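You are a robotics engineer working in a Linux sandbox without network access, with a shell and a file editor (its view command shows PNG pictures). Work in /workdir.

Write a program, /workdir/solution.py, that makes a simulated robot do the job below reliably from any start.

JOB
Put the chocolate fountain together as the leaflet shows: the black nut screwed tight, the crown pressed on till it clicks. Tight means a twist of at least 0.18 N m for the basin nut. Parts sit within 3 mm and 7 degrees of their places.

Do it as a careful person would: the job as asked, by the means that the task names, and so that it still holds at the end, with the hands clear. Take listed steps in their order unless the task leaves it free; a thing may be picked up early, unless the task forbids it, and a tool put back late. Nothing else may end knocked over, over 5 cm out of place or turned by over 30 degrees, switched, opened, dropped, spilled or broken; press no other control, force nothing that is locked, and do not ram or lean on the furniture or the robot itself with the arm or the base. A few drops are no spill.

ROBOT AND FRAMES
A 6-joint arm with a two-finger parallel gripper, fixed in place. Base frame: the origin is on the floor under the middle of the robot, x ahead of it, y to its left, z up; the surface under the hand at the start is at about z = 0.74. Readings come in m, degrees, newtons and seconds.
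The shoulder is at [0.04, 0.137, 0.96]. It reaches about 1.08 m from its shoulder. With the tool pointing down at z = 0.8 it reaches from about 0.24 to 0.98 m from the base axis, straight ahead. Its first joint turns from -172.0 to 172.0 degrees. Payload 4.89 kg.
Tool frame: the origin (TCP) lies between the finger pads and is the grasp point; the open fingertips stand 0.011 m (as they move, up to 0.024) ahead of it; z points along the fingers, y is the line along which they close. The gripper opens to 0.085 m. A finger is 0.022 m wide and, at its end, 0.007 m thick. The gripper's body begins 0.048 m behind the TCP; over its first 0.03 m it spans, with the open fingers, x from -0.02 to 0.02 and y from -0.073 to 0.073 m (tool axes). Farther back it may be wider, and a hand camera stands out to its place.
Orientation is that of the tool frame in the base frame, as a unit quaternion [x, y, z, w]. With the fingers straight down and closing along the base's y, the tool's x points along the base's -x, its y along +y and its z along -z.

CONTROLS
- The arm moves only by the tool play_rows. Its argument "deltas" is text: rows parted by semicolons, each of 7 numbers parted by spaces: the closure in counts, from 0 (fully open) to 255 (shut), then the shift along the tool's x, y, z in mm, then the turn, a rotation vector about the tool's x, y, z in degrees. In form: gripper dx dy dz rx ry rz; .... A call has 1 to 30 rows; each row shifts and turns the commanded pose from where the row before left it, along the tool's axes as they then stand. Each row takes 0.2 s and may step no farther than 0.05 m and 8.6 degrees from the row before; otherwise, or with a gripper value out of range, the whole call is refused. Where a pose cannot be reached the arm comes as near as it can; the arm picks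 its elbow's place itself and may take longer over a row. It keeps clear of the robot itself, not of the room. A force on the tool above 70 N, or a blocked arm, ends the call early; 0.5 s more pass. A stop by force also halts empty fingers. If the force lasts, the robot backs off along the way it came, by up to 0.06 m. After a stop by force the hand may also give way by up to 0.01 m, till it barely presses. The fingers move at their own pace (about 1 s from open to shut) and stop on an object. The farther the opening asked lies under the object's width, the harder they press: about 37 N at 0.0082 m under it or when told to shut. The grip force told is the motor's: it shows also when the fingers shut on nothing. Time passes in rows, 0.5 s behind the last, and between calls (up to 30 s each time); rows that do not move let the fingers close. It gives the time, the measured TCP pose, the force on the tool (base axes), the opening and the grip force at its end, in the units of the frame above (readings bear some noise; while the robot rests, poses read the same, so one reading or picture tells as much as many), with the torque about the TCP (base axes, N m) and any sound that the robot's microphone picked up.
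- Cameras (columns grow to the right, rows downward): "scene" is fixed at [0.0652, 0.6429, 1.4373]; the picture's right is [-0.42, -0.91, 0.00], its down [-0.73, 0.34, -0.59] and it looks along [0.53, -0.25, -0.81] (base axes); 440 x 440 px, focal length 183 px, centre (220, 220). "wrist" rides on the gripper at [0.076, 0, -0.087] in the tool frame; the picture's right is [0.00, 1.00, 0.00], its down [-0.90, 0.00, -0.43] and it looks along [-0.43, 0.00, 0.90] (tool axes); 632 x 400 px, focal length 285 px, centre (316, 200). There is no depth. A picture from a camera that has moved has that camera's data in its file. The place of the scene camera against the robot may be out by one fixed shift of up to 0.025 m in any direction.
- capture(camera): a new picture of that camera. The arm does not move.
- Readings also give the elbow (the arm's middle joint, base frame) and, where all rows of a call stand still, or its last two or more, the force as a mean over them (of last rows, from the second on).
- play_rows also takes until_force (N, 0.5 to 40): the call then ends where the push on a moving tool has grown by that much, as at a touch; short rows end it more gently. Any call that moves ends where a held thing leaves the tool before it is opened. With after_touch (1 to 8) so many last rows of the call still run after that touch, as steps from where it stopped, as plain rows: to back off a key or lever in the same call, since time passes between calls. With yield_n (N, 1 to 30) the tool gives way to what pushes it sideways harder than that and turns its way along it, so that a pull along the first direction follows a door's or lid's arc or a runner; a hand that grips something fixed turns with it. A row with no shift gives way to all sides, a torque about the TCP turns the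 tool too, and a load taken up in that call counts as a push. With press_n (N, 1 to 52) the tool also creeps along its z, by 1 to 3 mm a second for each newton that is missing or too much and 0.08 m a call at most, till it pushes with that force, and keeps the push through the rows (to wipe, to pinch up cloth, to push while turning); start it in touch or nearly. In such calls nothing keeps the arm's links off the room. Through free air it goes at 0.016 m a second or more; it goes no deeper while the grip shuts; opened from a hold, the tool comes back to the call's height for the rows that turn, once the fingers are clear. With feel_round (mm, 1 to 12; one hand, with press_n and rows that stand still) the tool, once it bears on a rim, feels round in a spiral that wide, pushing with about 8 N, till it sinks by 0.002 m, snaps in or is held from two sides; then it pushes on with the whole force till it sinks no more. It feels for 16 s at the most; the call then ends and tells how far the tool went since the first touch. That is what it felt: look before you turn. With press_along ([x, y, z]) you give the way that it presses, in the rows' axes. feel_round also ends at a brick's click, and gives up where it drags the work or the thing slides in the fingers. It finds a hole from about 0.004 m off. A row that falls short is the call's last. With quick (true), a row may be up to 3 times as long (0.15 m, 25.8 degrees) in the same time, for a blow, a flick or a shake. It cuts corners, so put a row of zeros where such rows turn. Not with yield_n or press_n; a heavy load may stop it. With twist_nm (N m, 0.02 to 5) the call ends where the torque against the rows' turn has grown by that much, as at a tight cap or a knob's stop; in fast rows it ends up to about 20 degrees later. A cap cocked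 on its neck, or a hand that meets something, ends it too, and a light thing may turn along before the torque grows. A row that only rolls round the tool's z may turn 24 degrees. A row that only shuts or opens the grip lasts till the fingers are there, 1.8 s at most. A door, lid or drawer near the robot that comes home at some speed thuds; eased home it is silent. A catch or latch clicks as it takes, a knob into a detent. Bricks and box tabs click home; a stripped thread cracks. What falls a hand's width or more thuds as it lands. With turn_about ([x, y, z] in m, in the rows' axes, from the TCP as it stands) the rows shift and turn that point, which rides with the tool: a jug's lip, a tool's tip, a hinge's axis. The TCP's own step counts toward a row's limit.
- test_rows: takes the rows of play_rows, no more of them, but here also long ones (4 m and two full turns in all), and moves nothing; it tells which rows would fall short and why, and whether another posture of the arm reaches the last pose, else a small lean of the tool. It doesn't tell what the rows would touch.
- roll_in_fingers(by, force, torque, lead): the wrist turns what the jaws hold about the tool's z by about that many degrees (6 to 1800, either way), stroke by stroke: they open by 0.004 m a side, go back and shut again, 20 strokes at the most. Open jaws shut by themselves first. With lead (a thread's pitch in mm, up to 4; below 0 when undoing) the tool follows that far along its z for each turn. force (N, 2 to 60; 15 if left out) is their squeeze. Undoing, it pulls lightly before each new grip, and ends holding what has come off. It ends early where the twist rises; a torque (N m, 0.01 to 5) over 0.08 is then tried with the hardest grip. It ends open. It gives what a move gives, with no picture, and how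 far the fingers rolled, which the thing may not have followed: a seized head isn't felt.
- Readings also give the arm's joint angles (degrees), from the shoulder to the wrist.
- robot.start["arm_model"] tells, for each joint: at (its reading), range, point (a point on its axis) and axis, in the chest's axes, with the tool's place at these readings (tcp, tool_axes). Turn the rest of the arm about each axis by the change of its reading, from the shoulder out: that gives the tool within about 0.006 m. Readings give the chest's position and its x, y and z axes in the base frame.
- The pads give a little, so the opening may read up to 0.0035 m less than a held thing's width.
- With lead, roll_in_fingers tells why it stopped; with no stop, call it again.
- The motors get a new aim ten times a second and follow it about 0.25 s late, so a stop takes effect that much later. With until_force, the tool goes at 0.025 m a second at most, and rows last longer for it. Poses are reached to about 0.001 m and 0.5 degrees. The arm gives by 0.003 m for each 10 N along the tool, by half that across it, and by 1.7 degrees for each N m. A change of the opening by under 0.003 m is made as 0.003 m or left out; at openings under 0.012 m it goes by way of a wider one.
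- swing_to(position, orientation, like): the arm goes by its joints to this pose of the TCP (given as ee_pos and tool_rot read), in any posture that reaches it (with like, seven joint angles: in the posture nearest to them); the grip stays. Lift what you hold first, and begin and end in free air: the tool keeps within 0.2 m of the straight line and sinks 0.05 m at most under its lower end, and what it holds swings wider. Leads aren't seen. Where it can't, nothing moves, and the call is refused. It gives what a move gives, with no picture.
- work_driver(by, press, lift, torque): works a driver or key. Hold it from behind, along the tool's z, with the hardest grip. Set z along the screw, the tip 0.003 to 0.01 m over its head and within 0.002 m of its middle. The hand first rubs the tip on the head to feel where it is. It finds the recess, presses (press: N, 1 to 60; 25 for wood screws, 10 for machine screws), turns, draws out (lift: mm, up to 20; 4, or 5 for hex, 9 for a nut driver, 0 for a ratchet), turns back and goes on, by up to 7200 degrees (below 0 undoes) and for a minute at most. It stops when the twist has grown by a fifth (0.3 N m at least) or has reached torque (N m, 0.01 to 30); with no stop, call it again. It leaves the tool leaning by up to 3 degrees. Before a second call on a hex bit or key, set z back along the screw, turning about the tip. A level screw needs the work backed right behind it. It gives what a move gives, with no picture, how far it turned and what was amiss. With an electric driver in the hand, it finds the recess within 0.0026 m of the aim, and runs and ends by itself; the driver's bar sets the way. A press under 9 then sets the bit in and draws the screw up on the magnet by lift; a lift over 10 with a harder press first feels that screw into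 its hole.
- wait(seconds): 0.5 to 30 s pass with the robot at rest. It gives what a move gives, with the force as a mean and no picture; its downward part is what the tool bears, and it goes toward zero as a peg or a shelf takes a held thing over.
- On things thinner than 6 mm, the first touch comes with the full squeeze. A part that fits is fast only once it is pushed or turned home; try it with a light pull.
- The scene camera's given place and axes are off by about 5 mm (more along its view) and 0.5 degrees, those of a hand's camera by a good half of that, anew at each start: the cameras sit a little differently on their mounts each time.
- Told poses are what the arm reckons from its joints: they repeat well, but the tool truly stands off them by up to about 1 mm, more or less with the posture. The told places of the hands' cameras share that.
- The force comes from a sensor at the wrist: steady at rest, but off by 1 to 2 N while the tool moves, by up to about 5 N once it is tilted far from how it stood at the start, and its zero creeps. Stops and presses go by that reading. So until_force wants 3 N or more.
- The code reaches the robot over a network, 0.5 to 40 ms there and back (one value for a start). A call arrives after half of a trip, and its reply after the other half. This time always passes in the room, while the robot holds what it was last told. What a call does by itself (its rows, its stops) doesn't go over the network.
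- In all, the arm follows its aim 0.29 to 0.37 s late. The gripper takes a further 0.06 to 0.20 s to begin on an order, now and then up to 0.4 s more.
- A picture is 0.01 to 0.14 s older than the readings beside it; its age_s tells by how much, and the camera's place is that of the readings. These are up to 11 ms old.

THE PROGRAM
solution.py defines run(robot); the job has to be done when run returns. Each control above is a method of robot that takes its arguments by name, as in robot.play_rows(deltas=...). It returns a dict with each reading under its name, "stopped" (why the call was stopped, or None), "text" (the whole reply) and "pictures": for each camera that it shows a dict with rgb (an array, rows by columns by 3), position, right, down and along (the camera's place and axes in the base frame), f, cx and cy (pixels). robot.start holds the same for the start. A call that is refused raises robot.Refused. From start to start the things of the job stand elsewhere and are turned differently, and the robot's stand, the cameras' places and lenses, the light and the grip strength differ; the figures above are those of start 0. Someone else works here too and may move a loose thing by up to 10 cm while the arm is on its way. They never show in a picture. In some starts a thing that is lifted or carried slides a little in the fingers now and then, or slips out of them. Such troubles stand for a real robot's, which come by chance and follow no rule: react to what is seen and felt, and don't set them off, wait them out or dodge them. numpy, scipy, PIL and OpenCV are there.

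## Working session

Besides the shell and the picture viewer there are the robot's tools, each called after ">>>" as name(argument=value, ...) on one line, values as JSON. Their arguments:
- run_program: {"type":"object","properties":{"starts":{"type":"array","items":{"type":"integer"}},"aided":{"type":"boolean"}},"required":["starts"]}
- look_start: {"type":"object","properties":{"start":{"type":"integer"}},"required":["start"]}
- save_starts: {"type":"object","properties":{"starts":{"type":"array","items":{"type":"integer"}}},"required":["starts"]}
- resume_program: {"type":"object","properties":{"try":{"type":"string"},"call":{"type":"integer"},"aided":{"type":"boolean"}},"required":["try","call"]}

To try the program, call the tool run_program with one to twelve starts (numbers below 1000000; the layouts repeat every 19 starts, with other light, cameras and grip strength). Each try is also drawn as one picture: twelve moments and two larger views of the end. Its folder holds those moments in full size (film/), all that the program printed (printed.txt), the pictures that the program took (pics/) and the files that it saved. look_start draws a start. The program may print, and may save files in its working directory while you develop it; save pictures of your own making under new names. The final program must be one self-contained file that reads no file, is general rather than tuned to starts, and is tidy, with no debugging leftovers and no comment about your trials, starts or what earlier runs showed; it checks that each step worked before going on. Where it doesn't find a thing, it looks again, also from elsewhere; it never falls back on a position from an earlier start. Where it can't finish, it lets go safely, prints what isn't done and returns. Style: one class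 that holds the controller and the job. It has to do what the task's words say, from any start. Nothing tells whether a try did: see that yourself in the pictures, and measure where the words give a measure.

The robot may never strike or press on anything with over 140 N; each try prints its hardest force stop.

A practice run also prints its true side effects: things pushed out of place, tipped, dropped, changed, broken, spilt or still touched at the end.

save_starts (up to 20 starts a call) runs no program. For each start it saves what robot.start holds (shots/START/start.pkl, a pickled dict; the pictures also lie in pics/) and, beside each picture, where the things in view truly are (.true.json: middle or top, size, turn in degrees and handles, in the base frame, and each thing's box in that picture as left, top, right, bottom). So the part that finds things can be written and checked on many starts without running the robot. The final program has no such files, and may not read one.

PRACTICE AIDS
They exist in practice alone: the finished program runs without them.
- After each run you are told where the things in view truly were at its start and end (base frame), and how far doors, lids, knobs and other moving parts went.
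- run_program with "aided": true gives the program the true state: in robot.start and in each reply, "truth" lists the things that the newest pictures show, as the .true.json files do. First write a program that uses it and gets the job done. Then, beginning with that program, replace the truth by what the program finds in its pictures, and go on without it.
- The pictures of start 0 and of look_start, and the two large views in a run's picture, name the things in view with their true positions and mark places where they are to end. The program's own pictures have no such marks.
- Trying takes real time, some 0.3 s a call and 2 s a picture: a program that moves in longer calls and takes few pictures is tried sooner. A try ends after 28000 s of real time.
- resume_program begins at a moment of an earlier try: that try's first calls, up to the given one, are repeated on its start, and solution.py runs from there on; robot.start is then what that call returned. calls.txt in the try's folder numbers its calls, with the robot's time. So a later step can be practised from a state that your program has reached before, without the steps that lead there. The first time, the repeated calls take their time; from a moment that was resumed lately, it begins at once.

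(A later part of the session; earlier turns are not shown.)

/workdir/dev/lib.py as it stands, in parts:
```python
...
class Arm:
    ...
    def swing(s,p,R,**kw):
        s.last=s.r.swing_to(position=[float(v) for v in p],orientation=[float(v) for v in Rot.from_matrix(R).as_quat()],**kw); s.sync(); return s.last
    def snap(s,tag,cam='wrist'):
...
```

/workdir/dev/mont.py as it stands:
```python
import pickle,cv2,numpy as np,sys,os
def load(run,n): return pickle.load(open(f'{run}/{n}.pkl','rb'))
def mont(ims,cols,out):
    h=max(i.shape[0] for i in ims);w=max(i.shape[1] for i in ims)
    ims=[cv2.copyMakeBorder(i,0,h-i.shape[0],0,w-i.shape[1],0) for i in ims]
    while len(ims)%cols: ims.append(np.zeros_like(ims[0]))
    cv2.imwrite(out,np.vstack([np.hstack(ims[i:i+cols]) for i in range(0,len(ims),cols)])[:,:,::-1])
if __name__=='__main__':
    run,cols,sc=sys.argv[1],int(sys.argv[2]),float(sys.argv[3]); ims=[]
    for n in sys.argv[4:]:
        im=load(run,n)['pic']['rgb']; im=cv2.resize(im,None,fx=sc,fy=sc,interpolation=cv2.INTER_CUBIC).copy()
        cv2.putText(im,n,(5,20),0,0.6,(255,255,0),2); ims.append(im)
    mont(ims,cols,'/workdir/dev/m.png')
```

>>> run_program(starts=[13], aided=true)

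```text
start 13: the program ran to its end; ended at 244 s after 199 calls; force stops 1, the hardest at 70 N; side effects: none; picture: runs/004_start13/film.png
truly, at the start (base frame, m): fountain base middle [0.313, 0.567, 0.788], turned -6.0 degrees; fountain basin middle [0.138, 0.367, 0.761], turned 83.0 degrees; fountain tower middle [0.028, 0.619, 0.819], turned 117.0 degrees; white auger middle [0.57, 0.674, 0.835], turned -108.0 degrees; large fountain tier middle [0.519, 0.469, 0.761], turned -158.0 degrees; medium fountain tier middle [0.413, 0.716, 0.758], turned 1.0 degrees; small fountain tier middle [0.255, 0.721, 0.756], turned -78.0 degrees; basin nut middle [0.284, 0.423, 0.746], turned 121.0 degrees; fountain crown middle [0.001, 0.788, 0.756], turned 101.0 degrees
truly, at the end (base frame, m): fountain base middle [0.235, 0.517, 0.788], turned 0.0 degrees; fountain basin middle [0.138, 0.367, 0.761], turned 83.0 degrees; fountain tower middle [0.028, 0.619, 0.819], turned 117.0 degrees; white auger middle [0.57, 0.674, 0.835], turned -108.0 degrees; large fountain tier middle [0.519, 0.469, 0.761], turned -158.0 degrees; medium fountain tier middle [0.413, 0.716, 0.758], turned 1.0 degrees; small fountain tier middle [0.255, 0.721, 0.756], turned -78.0 degrees; basin nut middle [0.284, 0.423, 0.746], turned 121.0 degrees; fountain crown middle [0.001, 0.788, 0.756], turned 101.0 degrees; auger stand middle [0.57, 0.674, 0.773], turned -18.0 degrees; fountain leaflet middle [0.353, 0.885, 0.873], turned -2.0 degrees
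truly, parts that move: pink box lid flap turns from 90 (shut) to 0 (open) degrees: 0 at the start, 0 to 0 on the way, 0 at the end; pink box lid turns from 90 (shut) to 0 (open) degrees: 0 at the start, 0 to 0 on the way, 0 at the end; pink box left lid wing turns from 90 (shut) to 0 (open) degrees: 0 at the start, 0 to 0 on the way, 0 at the end; pink box right lid wing turns from 90 (shut) to 0 (open) degrees: 0 at the start, 0 to 0 on the way, 0 at the end; pink box left back ear turns from 90 (shut) to 0 (open) degrees: 0 at the start, 0 to 0 on the way, 0 at the end
 t 173.6 pos [0.0295, 0.5888, 0.9669] rot [0.711, -0.676, -0.142, -0.132] F [-1.4, 2.1, 1.8] T [-0.35, -0.19, -0.02] gap 0.0851 0.1 q [77.2, 8.9, 0.0, 116.3, 146.8, 83.9, -14.5] stop None
tower_d t 179.3 pos [0.041, 0.6144, 1.0006] rot [0.989, -0.149, 0.0, -0.002] F [0.4, -0.1, 0.5] T [0.03, 0.07, -0.02] gap 0.0851 0.1 q [79.2, 17.4, 0.0, 90.9, 108.5, 90.1, -83.7] stop None
tower_e t 186.6 pos [0.0157, 0.6144, 1.0006] rot [-0.203, 0.979, -0.006, -0.002] F [-0.1, 1.7, 0.9] T [-0.19, 0.03, 0.01] gap 0.0851 0.0 q [81.6, 18.0, 0.0, 89.9, 107.3, 90.0, 58.2] stop None
tower_f t 192.3 pos [0.0321, 0.5334, 0.9416] rot [0.68, -0.649, -0.247, -0.237] F [-1.7, 2.0, 2.8] T [-0.42, -0.23, -0.1] gap 0.0851 0.0 q [72.4, 6.2, 0.0, 137.9, 182.4, 77.2, -15.7] stop None
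skip crown_a
crown_b t 198.3 pos [-0.001, 0.8022, 0.8121] rot [0.733, -0.68, -0.017, -0.013] F [-0.6, 1.5, -0.1] T [-0.19, -0.05, 0.0] gap 0.0851 0.0 q [84.6, 51.5, 0.0, 65.1, 118.9, 89.4, -9.7] stop None
crown_c t 200.7 pos [0.0025, 0.7652, 0.8341] rot [0.719, -0.667, -0.142, -0.133] F [-1.0, 1.3, 1.4] T [-0.24, -0.16, -0.02] gap 0.0851 0.2 q [82.9, 40.7, 0.0, 91.3, 154.0, 85.8, -10.6] stop None
crown_d t 207.4 pos [0.0104, 0.7853, 0.8654] rot [0.991, -0.135, 0.003, -0.001] F [0.2, 1.3, 0.6] T [-0.19, 0.05, 0.02] gap 0.0851 0.0 q [83.9, 46.9, 0.0, 64.4, 111.4, 90.3, -80.6] stop None
crown_e t 215.5 pos [-0.0081, 0.7846, 0.866] rot [-0.209, 0.978, -0.001, -0.003] F [0.3, 1.1, 0.8] T [-0.14, 0.06, 0.01] gap 0.0851 0.2 q [85.0, 47.1, 0.0, 64.1, 110.9, 89.7, 61.0] stop None
skip auger_a
auger_b t 222.6 pos [0.5789, 0.6857, 0.9631] rot [-0.446, 0.895, 0.008, 0.018] F [0.0, 1.1, -0.1] T [-0.16, 0.0, 0.01] gap 0.0851 0.0 q [43.8, 55.0, 0.0, 35.5, 92.7, 89.7, -9.2] stop None
auger_c t 225.0 pos [0.5562, 0.6559, 0.9863] rot [-0.437, 0.877, 0.091, 0.177] F [-0.8, 1.8, 0.0] T [-0.21, -0.11, -0.09] gap 0.0851 0.1 q [42.2, 36.7, 0.0, 72.7, 131.8, 85.5, -9.9] stop None
auger_d t 230.7 pos [0.5749, 0.6662, 1.017] rot [0.878, -0.479, 0.005, 0.004] F [0.4, 1.6, 0.6] T [-0.22, 0.08, 0.01] gap 0.0851 0.1 q [43.3, 54.1, 0.0, 28.4, 82.2, 90.6, -79.4] stop None
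auger_e t 238.0 pos [0.5612, 0.677, 1.0166] rot [0.15, 0.989, 0.0, -0.006] F [1.1, 1.4, -0.1] T [-0.18, 0.16, 0.0] gap 0.0851 0.0 q [44.2, 54.1, 0.0, 28.6, 82.3, 89.5, 61.3] stop None
auger_f t 243.7 pos [0.5188, 0.606, 0.9686] rot [-0.42, 0.843, 0.151, 0.301] F [-1.0, 1.9, 1.2] T [-0.24, -0.08, -0.12] gap 0.0851 0.1 q [40.1, 28.6, 0.0, 99.1, 166.2, 81.8, -10.0] stop None
```

```bash
cd /workdir; cut -c1-200 runs/004_start13/printed.txt | head -32; grep -n -i "force\|stop" runs/004_start13/calls.txt | head; python3 dev/mont.py runs/004_start13 3 1 $(cd runs/004_start13; ls *_[abc].pkl | sed s/.pkl// | grep -v "crown\|basin\|tower" | tr '\n' ' ') auger_f
```

```text
base_a t 7.4 pos [0.3237, 0.5915, 0.8696] rot [-0.538, 0.829, -0.082, -0.126] F [0.7, 0.8, 0.5] T [-0.09, 0.15, -0.03] gap 0.0851 0.0 q [55.2, 37.3, 0.0, 78.1, 98.4, 93.2, -10.3] stop None
base_b t 12.5 pos [0.251, 0.5321, 0.8769] rot [-0.574, 0.818, 0.012, 0.014] F [0.6, 1.2, -0.2] T [-0.16, 0.11, 0.02] gap 0.0851 0.0 q [56.3, 18.7, 0.0, 110.5, 131.2, 89.3, -13.8] stop None
base_c t 14.9 pos [0.2379, 0.4977, 0.9] rot [-0.565, 0.801, 0.114, 0.163] F [-0.7, 2.6, 0.5] T [-0.35, -0.1, -0.04] gap 0.0851 0.1 q [52.3, 8.4, 0.0, 130.4, 160.7, 83.1, -16.7] stop None
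base_d t 21.0 pos [0.2531, 0.5131, 0.9299] rot [0.941, -0.34, 0.004, 0.003] F [0.2, 0.9, 0.4] T [-0.13, 0.06, 0.01] gap 0.0851 0.1 q [55.5, 13.2, 0.0, 107.8, 120.7, 90.6, -84.8] stop None
base_e t 28.7 pos [0.2367, 0.5191, 0.9307] rot [-0.003, 1.0, -0.003, -0.003] F [0.3, 1.5, -0.1] T [-0.23, 0.07, -0.01] gap 0.0851 0.1 q [57.0, 13.1, 0.0, 107.6, 120.3, 89.8, 56.7] stop None
large_a t 35.1 pos [0.5377, 0.4884, 0.8149] rot [-0.384, 0.911, -0.056, -0.138] F [0.2, 0.5, 0.8] T [-0.03, 0.06, -0.02] gap 0.0851 0.1 q [35.3, 45.1, 0.0, 73.0, 101.3, 92.8, -9.9] stop None
large_b t 37.5 pos [0.5289, 0.4789, 0.8219] rot [-0.388, 0.922, 0.009, 0.018] F [0.4, 1.9, 0.3] T [-0.26, 0.1, -0.01] gap 0.0851 0.1 q [33.9, 35.0, 0.0, 94.3, 131.5, 89.4, -11.7] stop None
large_c t 40.0 pos [0.5029, 0.4532, 0.8441] rot [-0.379, 0.905, 0.074, 0.179] F [-0.7, 2.2, -0.1] T [-0.26, -0.09, -0.09] gap 0.0851 0.1 q [31.4, 26.7, 0.0, 115.4, 163.9, 84.7, -13.1] stop None
large_d t 46.6 pos [0.5226, 0.4606, 0.8759] rot [0.847, -0.531, 0.006, 0.001] F [0.1, 0.9, 0.0] T [-0.13, 0.06, 0.02] gap 0.0851 0.1 q [33.3, 29.5, 0.0, 93.3, 123.0, 90.7, -82.5] stop None
large_e t 54.8 pos [0.5117, 0.4731, 0.8757] rot [0.21, 0.978, 0.003, -0.005] F [0.5, 0.3, 0.2] T [-0.03, 0.11, 0.01] gap 0.0851 0.0 q [34.3, 29.6, 0.0, 93.0, 122.5, 89.4, 58.6] stop None
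large_f t 61.5 pos [0.4582, 0.4075, 0.8561] rot [-0.363, 0.869, 0.128, 0.312] F [-1.5, 1.5, 0.6] T [-0.19, -0.12, -0.13] gap 0.0851 0.0 q [27.1, 24.3, 0.0, 134.7, 197.1, 78.8, -14.3] stop None
skip medium_a
medium_b t 68.3 pos [0.4196, 0.7292, 0.8175] rot [-0.528, 0.849, 0.013, 0.019] F [0.2, 1.6, 0.4] T [-0.22, 0.06, 0.03] gap 0.0851 0.0 q [54.1, 52.2, 0.0, 62.9, 117.6, 89.5, -9.7] stop None
medium_c t 70.8 pos [0.4024, 0.6958, 0.8394] rot [-0.517, 0.833, 0.105, 0.167] F [-0.4, 1.2, 1.4] T [-0.19, -0.02, 0.0] gap 0.0851 0.1 q [52.4, 41.1, 0.0, 89.7, 153.0, 85.6, -10.4] stop None
medium_d t 77.5 pos [0.4197, 0.7095, 0.8706] rot [0.919, -0.394, 0.003, 0.003] F [0.0, 0.6, -0.4] T [-0.1, 0.04, 0.0] gap 0.0851 0.1 q [53.5, 48.1, 0.0, 61.4, 109.2, 90.4, -80.0] stop None
medium_e t 85.6 pos [0.4039, 0.7167, 0.8711] rot [0.052, 0.999, -0.003, -0.004] F [-0.3, 1.5, 0.1] T [-0.2, -0.02, 0.0] gap 0.0851 0.1 q [54.6, 48.0, 0.0, 61.4, 109.0, 89.8, 60.5] stop None
small_a t 92.7 pos [0.2622, 0.7477, 0.8054] rot [-0.6, 0.786, -0.091, -0.12] F [0.8, 0.6, 0.2] T [-0.09, 0.16, -0.05] gap 0.0851 0.1 q [65.7, 59.1, 0.0, 47.6, 89.6, 92.6, -8.5] stop None
small_b t 95.1 pos [0.2589, 0.7345, 0.8133] rot [-0.609, 0.793, 0.012, 0.019] F [0.4, 1.2, -0.6] T [-0.17, 0.09, 0.0] gap 0.0851 0.0 q [64.6, 45.8, 0.0, 75.9, 124.3, 89.7, -10.5] stop None
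small_c t 97.5 pos [0.2489, 0.6992, 0.8355] rot [-0.595, 0.779, 0.119, 0.157] F [-0.2, 0.8, 0.9] T [-0.14, 0.0, 0.0] gap 0.0851 0.1 q [62.7, 36.3, 0.0, 99.6, 158.1, 85.4, -11.2] stop None
small_d t 104.3 pos [0.2634, 0.7158, 0.8663] rot [0.953, -0.302, 0.002, 0.002] F [0.3, 1.0, 0.9] T [-0.15, 0.07, 0.03] gap 0.0851 0.1 q [63.9, 41.3, 0.0, 74.5, 115.5, 90.3, -81.1] stop None
small_e t 112.4 pos [0.2451, 0.7205, 0.8667] rot [-0.043, 0.999, 0.0, -0.003] F [0.1, 1.1, 0.7] T [-0.13, 0.06, 0.02] gap 0.0851 0.0 q [65.1, 41.1, 0.0, 74.8, 115.7, 89.7, 60.2] stop None
nut_a t 118.8 pos [0.297, 0.4468, 0.8282] rot [-0.509, 0.846, -0.079, -0.135] F [0.6, 0.3, 3.7] T [-0.09, 0.31, 0.01] gap 0.0851 0.2 q [48.6, 24.3, 0.0, 106.9, 113.7, 93.9, -12.8] stop None
nut_b t 121.3 pos [0.2868, 0.4383, 0.8167] rot [-0.52, 0.852, 0.052, 0.015] F [-18.5, -4.4, 64.2] T [1.31, 2.01, 0.52] gap 0.0855 0.1 q [44.1, 16.9, 0.0, 126.6, 146.5, 84.5, -18.6] stop None
nut_c t 123.9 pos [0.2773, 0.3989, 0.7995] rot [-0.506, 0.842, 0.067, 0.171] F [0.4, -5.2, 18.1] T [0.11, 0.37, 0.07] gap 0.0817 0.2 q [42.3, 18.3, 0.0, 144.4, 183.6, 86.4, -19.1] stop None
nut_d t 131.0 pos [0.2897, 0.4187, 0.8404] rot [0.913, -0.407, 0.009, 0.007] F [0.1, 1.1, 0.4] T [-0.17, 0.05, 0.02] gap 0.0851 0.0 q [45.7, 13.4, 0.0, 124.4, 137.4, 91.3, -86.3] stop None
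nut_e t 139.5 pos [0.2745, 0.4241, 0.8469] rot [0.07, 0.998, 0.001, -0.001] F [-0.3, 0.9, 0.9] T [-0.12, -0.01, 0.01] gap 0.0851 0.0 q [46.7, 12.0, 0.0, 125.0, 137.1, 89.9, 54.7] stop None
basin_a t 146.6 pos [0.1429, 0.3893, 0.8454] rot [-0.623, 0.768, -0.096, -0.118] F [1.2, 0.4, -0.1] T [-0.07, 0.23, -0.07] gap 0.0851 0.1 q [61.4, 10.1, 0.0, 124.1, 117.3, 94.9, -15.9] stop None
basin_b t 149.0 pos [0.1377, 0.3667, 0.8499] rot [-0.63, 0.776, 0.014, 0.017] F [-0.1, 2.0, 0.0] T [-0.28, 0.03, 0.02] gap 0.0851 0.1 q [56.5, -2.3, 0.0, 141.6, 141.6, 89.1, -21.6] stop None
basin_c t 151.5 pos [0.1295, 0.3287, 0.8631] rot [-0.619, 0.766, 0.109, 0.136] F [-0.3, 2.2, 1.0] T [-0.34, -0.02, 0.0] gap 0.0851 0.0 q [46.3, -17.4, 0.0, 158.4, 158.3, 79.8, -30.0] stop None
basin_d t 157.4 pos [0.1564, 0.3551, 0.7871] rot [0.961, -0.277, 0.002, 0.001] F [0.0, 1.4, 0.6] T [-0.18, 0.03, 0.01] gap 0.0851 0.0 q [53.7, 9.2, 0.0, 144.2, 153.4, 90.3, -94.2] stop None
basin_e t 163.1 pos [0.1468, 0.3574, 0.8991] rot [0.843, -0.537, 0.003, 0.002] F [-0.2, 1.2, -0.1] T [-0.15, 0.0, 0.01] gap 0.0851 0.1 q [55.2, -9.1, 0.0, 136.6, 127.2, 90.4, -59.8] stop None
tower_a t 168.8 pos [0.0278, 0.6447, 0.9361] rot [0.716, -0.682, 0.109, 0.104] F [0.0, 0.7, -0.8] T [-0.16, 0.05, -0.01] gap 0.0851 0.0 q [82.1, 33.6, 0.0, 73.8, 90.4, 93.2, -10.3] stop None
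```

View /workdir/dev/m.png

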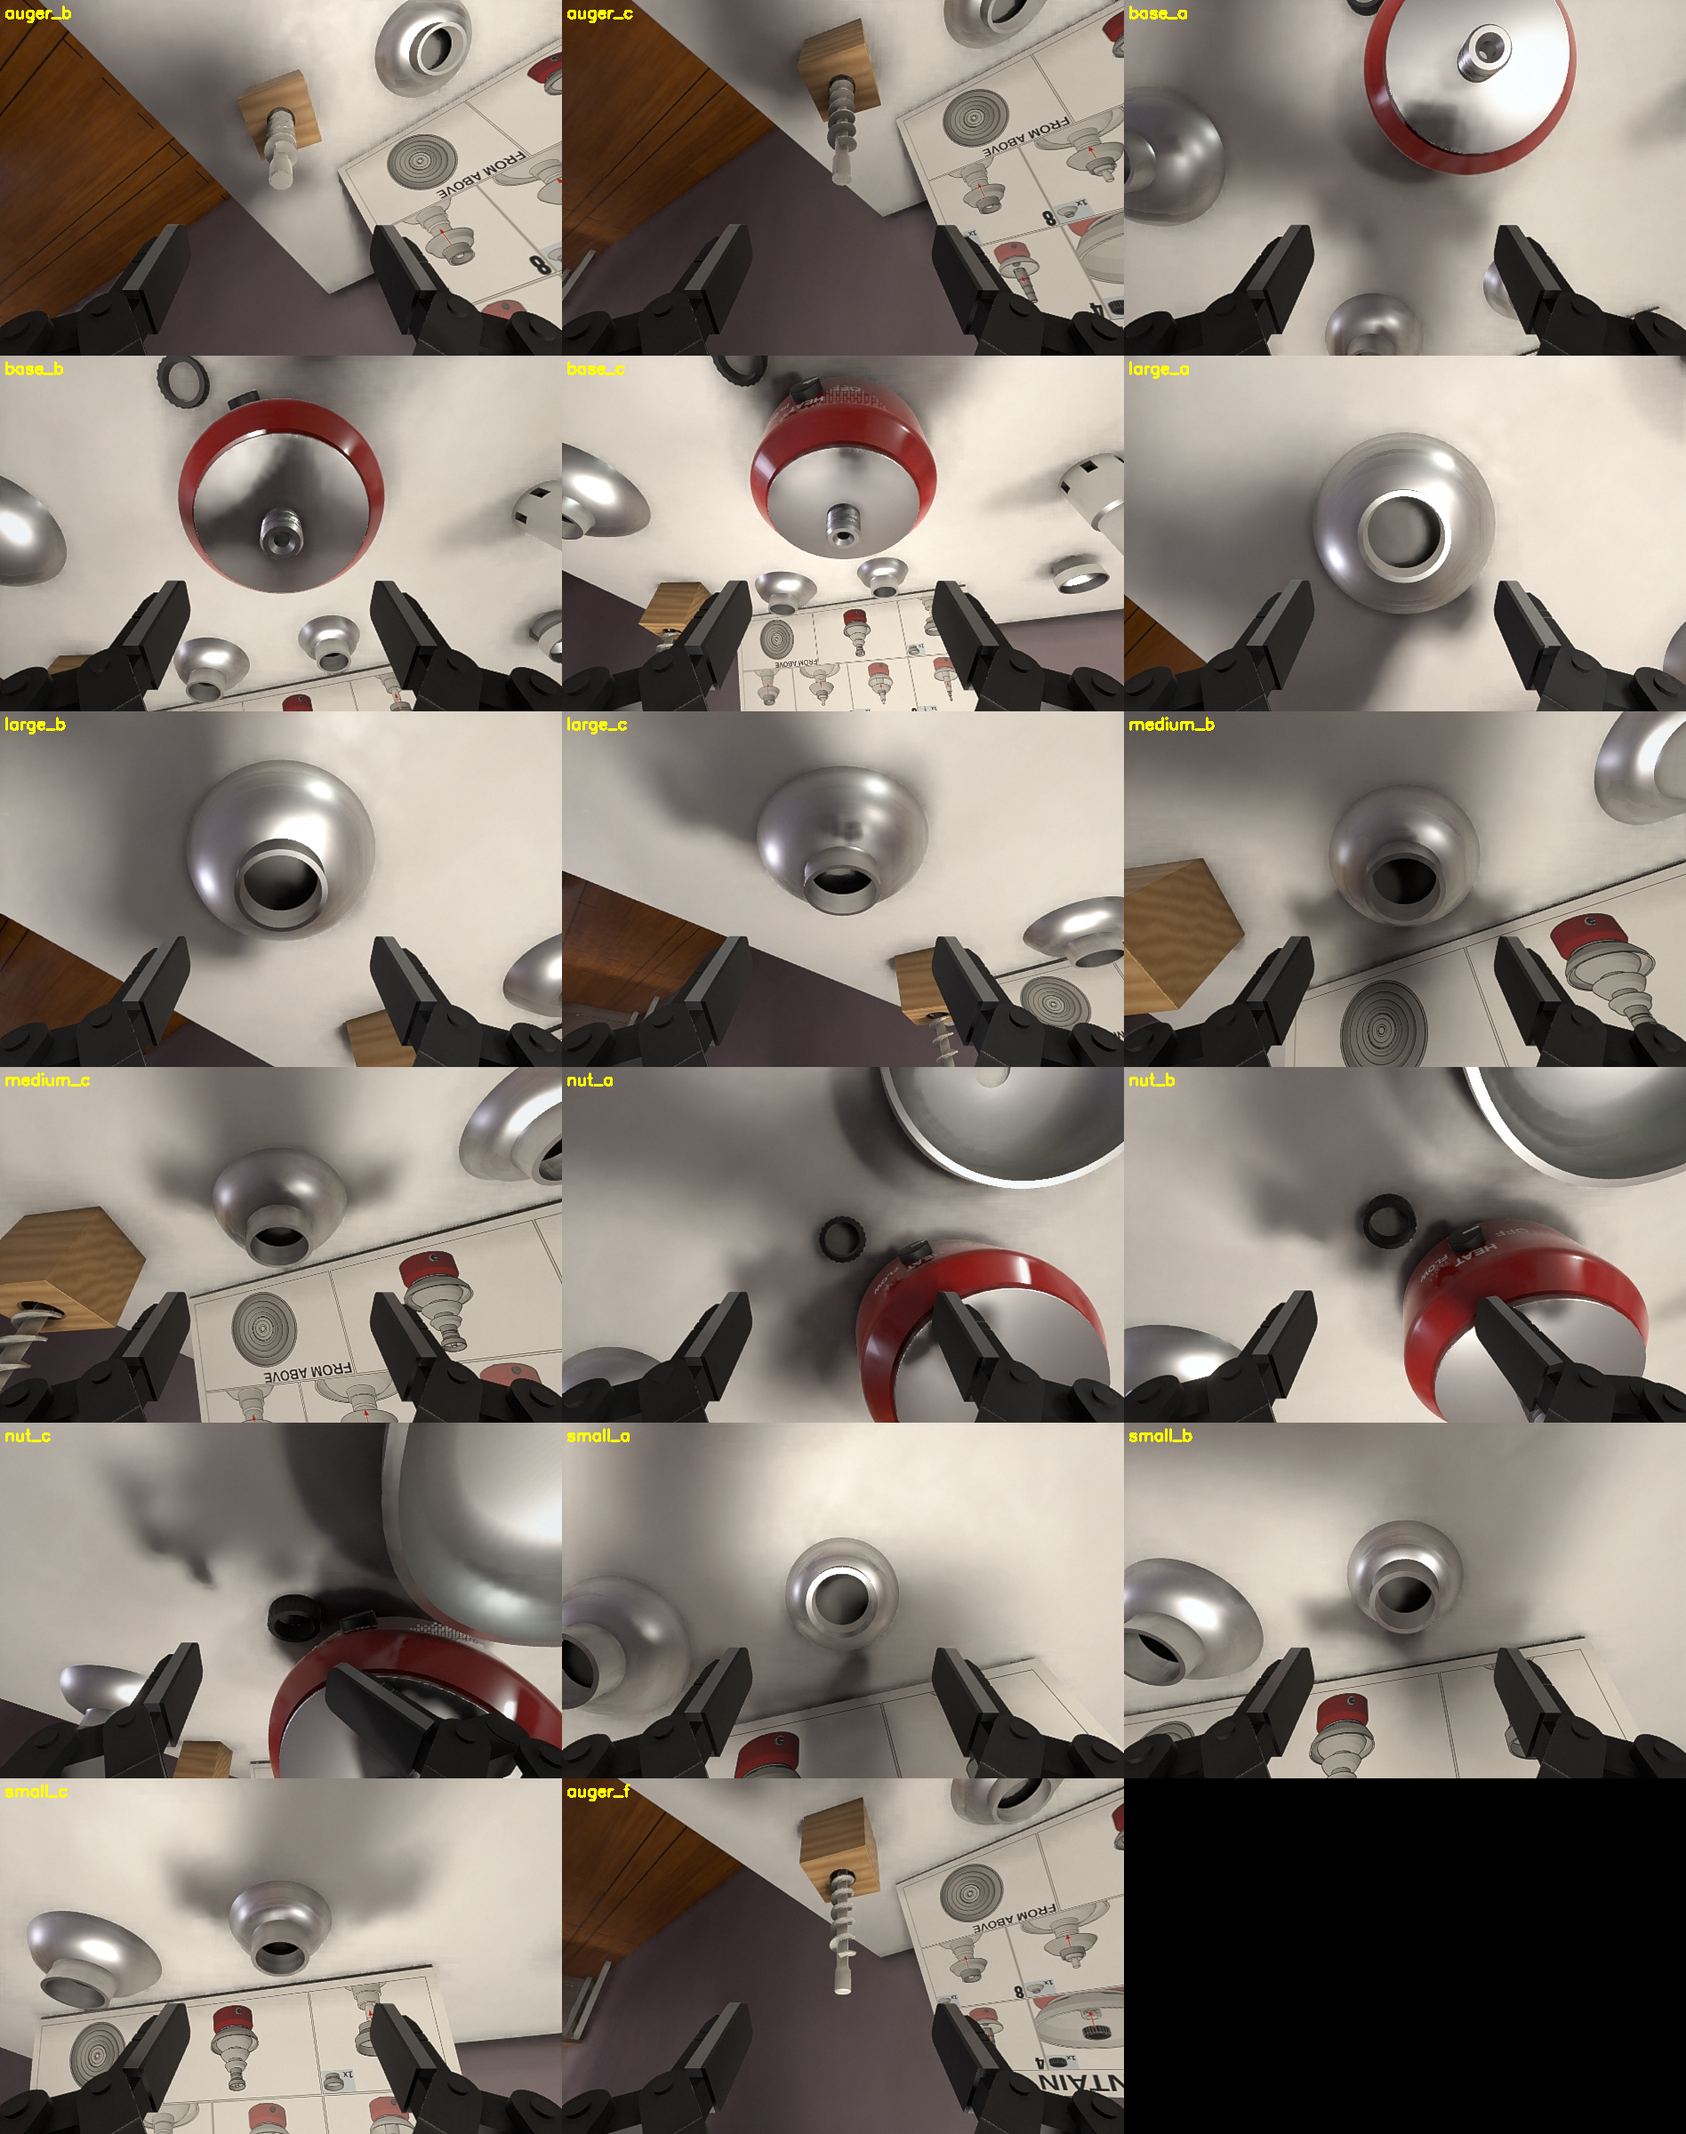

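```bash
cd /workdir; python3 dev/mont.py runs/004_start13 3 1 basin_a basin_b basin_c tower_a tower_b tower_c tower_f crown_b crown_c; python3 - <<'E'
import pickle,cv2
im=pickle.load(open('/workdir/runs/004_start13/scene_end.pkl','rb'))['pic']['rgb']
cv2.imwrite('/workdir/dev/m2.png',cv2.resize(im[:,:,::-1],None,fx=2.5,fy=2.5,interpolation=cv2.INTER_CUBIC))
E
```

```text
(no output)
```

View /workdir/dev/m.png

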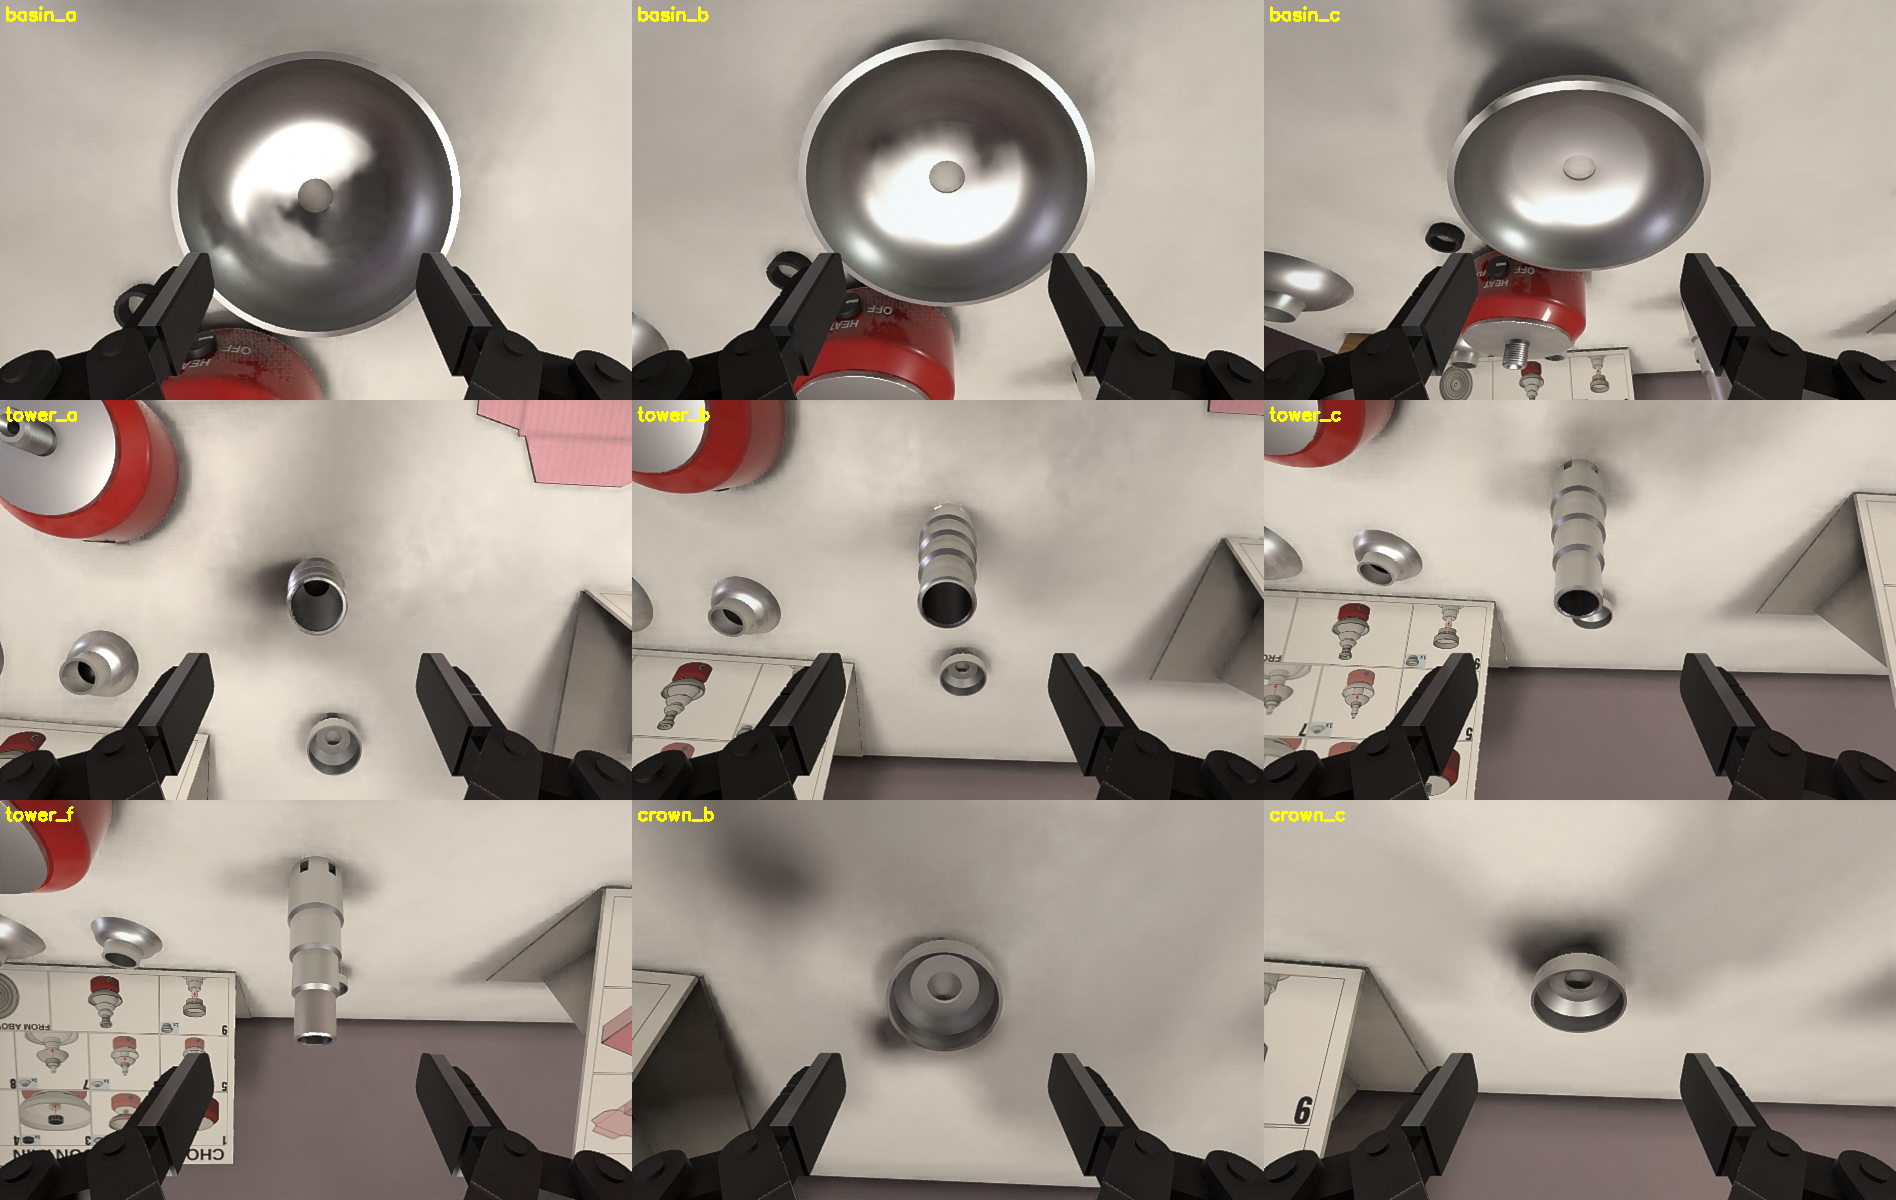

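View /workdir/dev/m2.png

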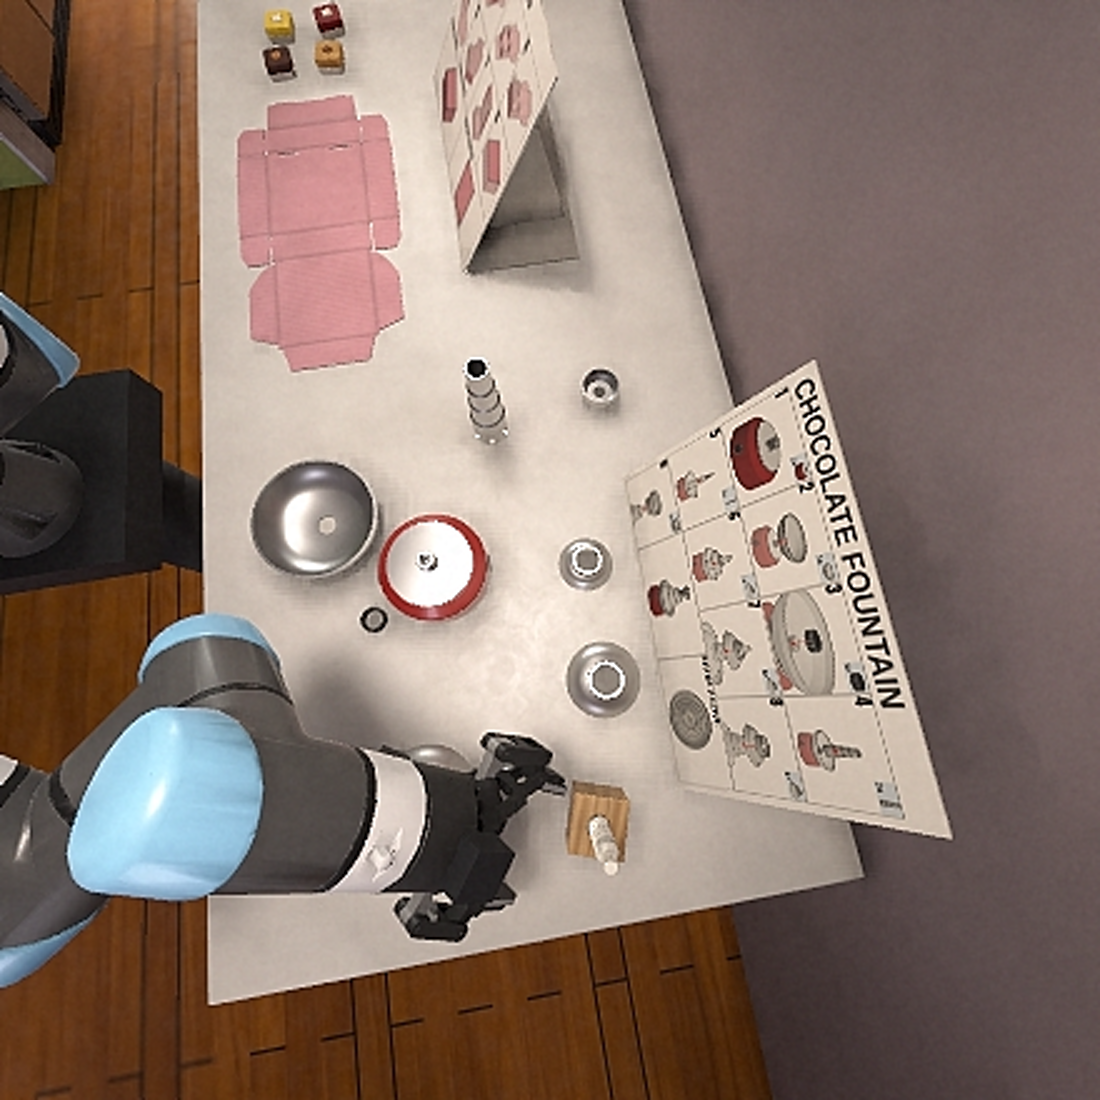

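```bash
cd /workdir; cat > dev/fit.py <<'E'
import pickle,glob,numpy as np,cv2,os
from scipy.spatial.transform import Rotation as Rot
from scipy.ndimage import map_coordinates,gaussian_filter
from scipy.optimize import least_squares
class V:
    def __init__(s,f):
        d=pickle.load(open(f,'rb')); p=d['pic']; s.name=os.path.basename(f)[:-4]; s.d=d
        s.rgb=p['rgb']; s.C=np.array(p['position']); s.R=Rot.from_matrix(np.column_stack([p['right'],p['down'],p['along']])).as_matrix(); s.f=p['f']; s.c=np.array([p['cx'],p['cy']])
        g=np.log(s.rgb.astype(np.float32)+12)
        s.gx=np.stack([gaussian_filter(g[...,k],0.8,order=(0,1)) for k in range(3)]); s.gy=np.stack([gaussian_filter(g[...,k],0.8,order=(1,0)) for k in range(3)])
        s.T={t['name']:t for t in d['truth'] or []}
        m=np.ones(s.rgb.shape[:2],np.uint8)
        poly=np.array([[184,247],[212,247],[220,285],[195,335],[175,400],[0,400],[0,338],[60,338],[125,318]])
        cv2.fillPoly(m,[poly,np.column_stack([632-poly[:,0],poly[:,1]])],0); s.mask=m
    def proj(s,P,cal):
        q=((P-s.C)@s.R-cal[:3])@Rot.from_rotvec(cal[3:6]).as_matrix()
        u=q[...,:2]/q[...,2:]
        if len(cal)>6: u=u*(1+cal[6]+cal[7]*(u**2).sum(-1,keepdims=True))
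        return u*s.f+s.c-0.5
    def edge(s,uv,n):
        co=[uv[...,1],uv[...,0]]
        g=np.stack([map_coordinates(s.gx[k],co,order=1)*n[...,0]+map_coordinates(s.gy[k],co,order=1)*n[...,1] for k in range(3)])
        return np.sqrt((g**2).mean(0))*map_coordinates(s.mask,co,order=0)
A=np.linspace(0,2*np.pi,90,endpoint=False)
def circ(xy,r,z,A=A): return np.stack([xy[0]+r*np.cos(A),xy[1]+r*np.sin(A),z+0*A],-1)
def normals(v,xy,r,z,cal):
    uv=v.proj(circ(xy,r,z),cal); t=v.proj(circ(xy,r,z,A+1e-3),cal)-uv; t/=np.linalg.norm(t,axis=-1,keepdims=True)
    return uv,np.stack([t[:,1],-t[:,0]],-1)
def search(v,uv,n,w):
    o=np.arange(-w,w+.01,0.25); e=v.edge(uv[:,None]+o[None,:,None]*n[:,None],n[:,None])
    pk=(e[:,1:-1]>e[:,:-2])&(e[:,1:-1]>=e[:,2:]); sc=np.where(pk,e[:,1:-1]*np.exp(-0.5*(o[1:-1]/w)**2),0); k=sc.argmax(1)+1; i=np.arange(len(k))
    a,b,c=e[i,k-1],e[i,k],e[i,k+1]; off=o[k]+0.25*0.5*(a-c)/np.minimum(a-2*b+c,-1e-9)
    ok=(sc.max(1)>0.02)&(e.min(1)>0)
    return uv+off[:,None]*n,ok
E
cat > dev/fit1.py <<'E'
from fit import *
N={'base':'fountain base','basin':'fountain basin','large':'large fountain tier','medium':'medium fountain tier','small':'small fountain tier','nut':'basin nut','tower':'fountain tower','crown':'fountain crown','auger':'white auger'}
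run='/workdir/runs/004_start13'
views={k:[V(f) for f in sorted(glob.glob(f'{run}/{k}_?.pkl')) if 'base_a' not in f] for k in N}
def acc(k,xy,cal,rs,zs):
    out=np.zeros((len(zs),len(rs)))
    for v in views[k]:
        r,z=np.meshgrid(rs,zs); Aa=A[::2]
        f=lambda a: v.proj(np.stack([xy[0]+r[...,None]*np.cos(a),xy[1]+r[...,None]*np.sin(a),z[...,None]+0*a],-1),cal)
        uv=f(Aa); t=f(Aa+1e-3)-uv; t/=np.linalg.norm(t,axis=-1,keepdims=True)+1e-12
        out+=np.sqrt(v.edge(uv,np.stack([t[...,1],-t[...,0]],-1))).mean(-1)
    return out
if __name__=='__main__':
  import sys
  try: S=pickle.load(open('cal13.pkl','rb'))
  except: S=dict(cal=np.zeros(6),xy={})
  ims=[]
  for k,R_,H in [('base',.075,.105),('basin',.09,.05),('large',.07,.05),('medium',.055,.05),('small',.045,.05),('nut',.025,.05),('crown',.035,.05),('tower',.03,.165)]:
    xy=S['xy'].get(k,views[k][0].T[N[k]]['centre'][:2])
    rs=np.arange(0.002,R_,0.00025); zs=0.74+np.arange(-0.005,H,0.00025)
    a=acc(k,xy,S['cal'],rs,zs)
    from scipy.ndimage import maximum_filter
    b=a-gaussian_filter(a,6); pk=np.argwhere((b==maximum_filter(b,7))); pk=sorted(pk,key=lambda p:-b[tuple(p)])[:9]
    print(k,[(round(float(rs[j])*1000,1),round(float(zs[i]-.74)*1000,1),round(float(b[i,j]),2)) for i,j in pk])
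    im=cv2.applyColorMap((255*(a-a.min())/(a.max()-a.min())).astype(np.uint8)[::-1],cv2.COLORMAP_INFERNO); ims.append(im)
  h=max(i.shape[0] for i in ims)
  cv2.imwrite('m.png',np.hstack([cv2.copyMakeBorder(i,h-i.shape[0],0,0,6,0) for i in ims]))
E
cd dev; time python3 fit1.py
```

```text
base [(4.0, 100.0, 0.42), (53.0, 80.3, 0.28), (66.0, 68.8, 0.21), (8.8, 104.3, 0.21), (6.0, 97.8, 0.21), (2.0, 95.0, 0.2), (4.0, 104.8, 0.2), (8.5, 77.5, 0.19), (51.3, 87.5, 0.17)]
basin [(80.3, 46.3, 0.37), (12.5, 6.8, 0.34), (84.5, 43.0, 0.27), (11.5, 4.8, 0.26), (85.5, 47.0, 0.25), (77.5, 49.8, 0.22), (2.0, 19.5, 0.2), (10.5, 2.2, 0.14), (10.3, 0.8, 0.14)]
large [(23.8, 25.5, 0.66), (20.3, 32.5, 0.46), (24.3, 44.3, 0.4), (20.0, 42.3, 0.35), (25.3, 45.8, 0.34), (28.5, 42.8, 0.32), (18.0, 36.5, 0.29), (21.5, 46.5, 0.28), (21.8, 47.8, 0.28)]
medium [(18.3, 40.8, 0.34), (20.8, 20.0, 0.31), (19.0, 22.5, 0.29), (2.0, -4.8, 0.25), (2.0, -3.5, 0.24), (15.0, 30.8, 0.24), (17.0, 27.2, 0.24), (17.3, 37.5, 0.22), (3.0, -1.0, 0.16)]
small [(18.3, 15.8, 0.34), (14.5, 20.2, 0.29), (2.0, 49.5, 0.28), (13.8, 33.2, 0.27), (14.3, 21.8, 0.26), (15.5, 36.3, 0.25), (17.3, 37.8, 0.22), (13.8, 30.5, 0.22), (5.8, 37.3, 0.21)]
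nut [(15.0, 1.5, 0.43), (18.0, 14.2, 0.39), (10.3, 11.0, 0.26), (14.5, 21.5, 0.24), (2.0, 42.0, 0.24), (10.3, 13.8, 0.2), (4.8, 38.0, 0.2), (12.3, 16.2, 0.19), (2.5, 26.0, 0.18)]
crown [(19.0, 15.5, 0.31), (25.0, 36.8, 0.3), (27.0, 36.3, 0.26), (25.8, 38.8, 0.25), (9.0, 13.2, 0.24), (2.0, 34.0, 0.21), (9.5, 16.0, 0.21), (9.0, 18.0, 0.2), (28.3, 20.8, 0.2)]
tower [(12.3, 160.3, 0.67), (14.3, 158.8, 0.37), (14.5, 161.3, 0.35), (13.8, 162.8, 0.33), (12.5, 164.8, 0.3), (2.0, 132.8, 0.26), (2.0, 130.5, 0.23), (24.0, 52.5, 0.22), (6.5, 89.5, 0.22)]
real	0m47.629s
user	0m41.224s
sys	0m6.475s
```

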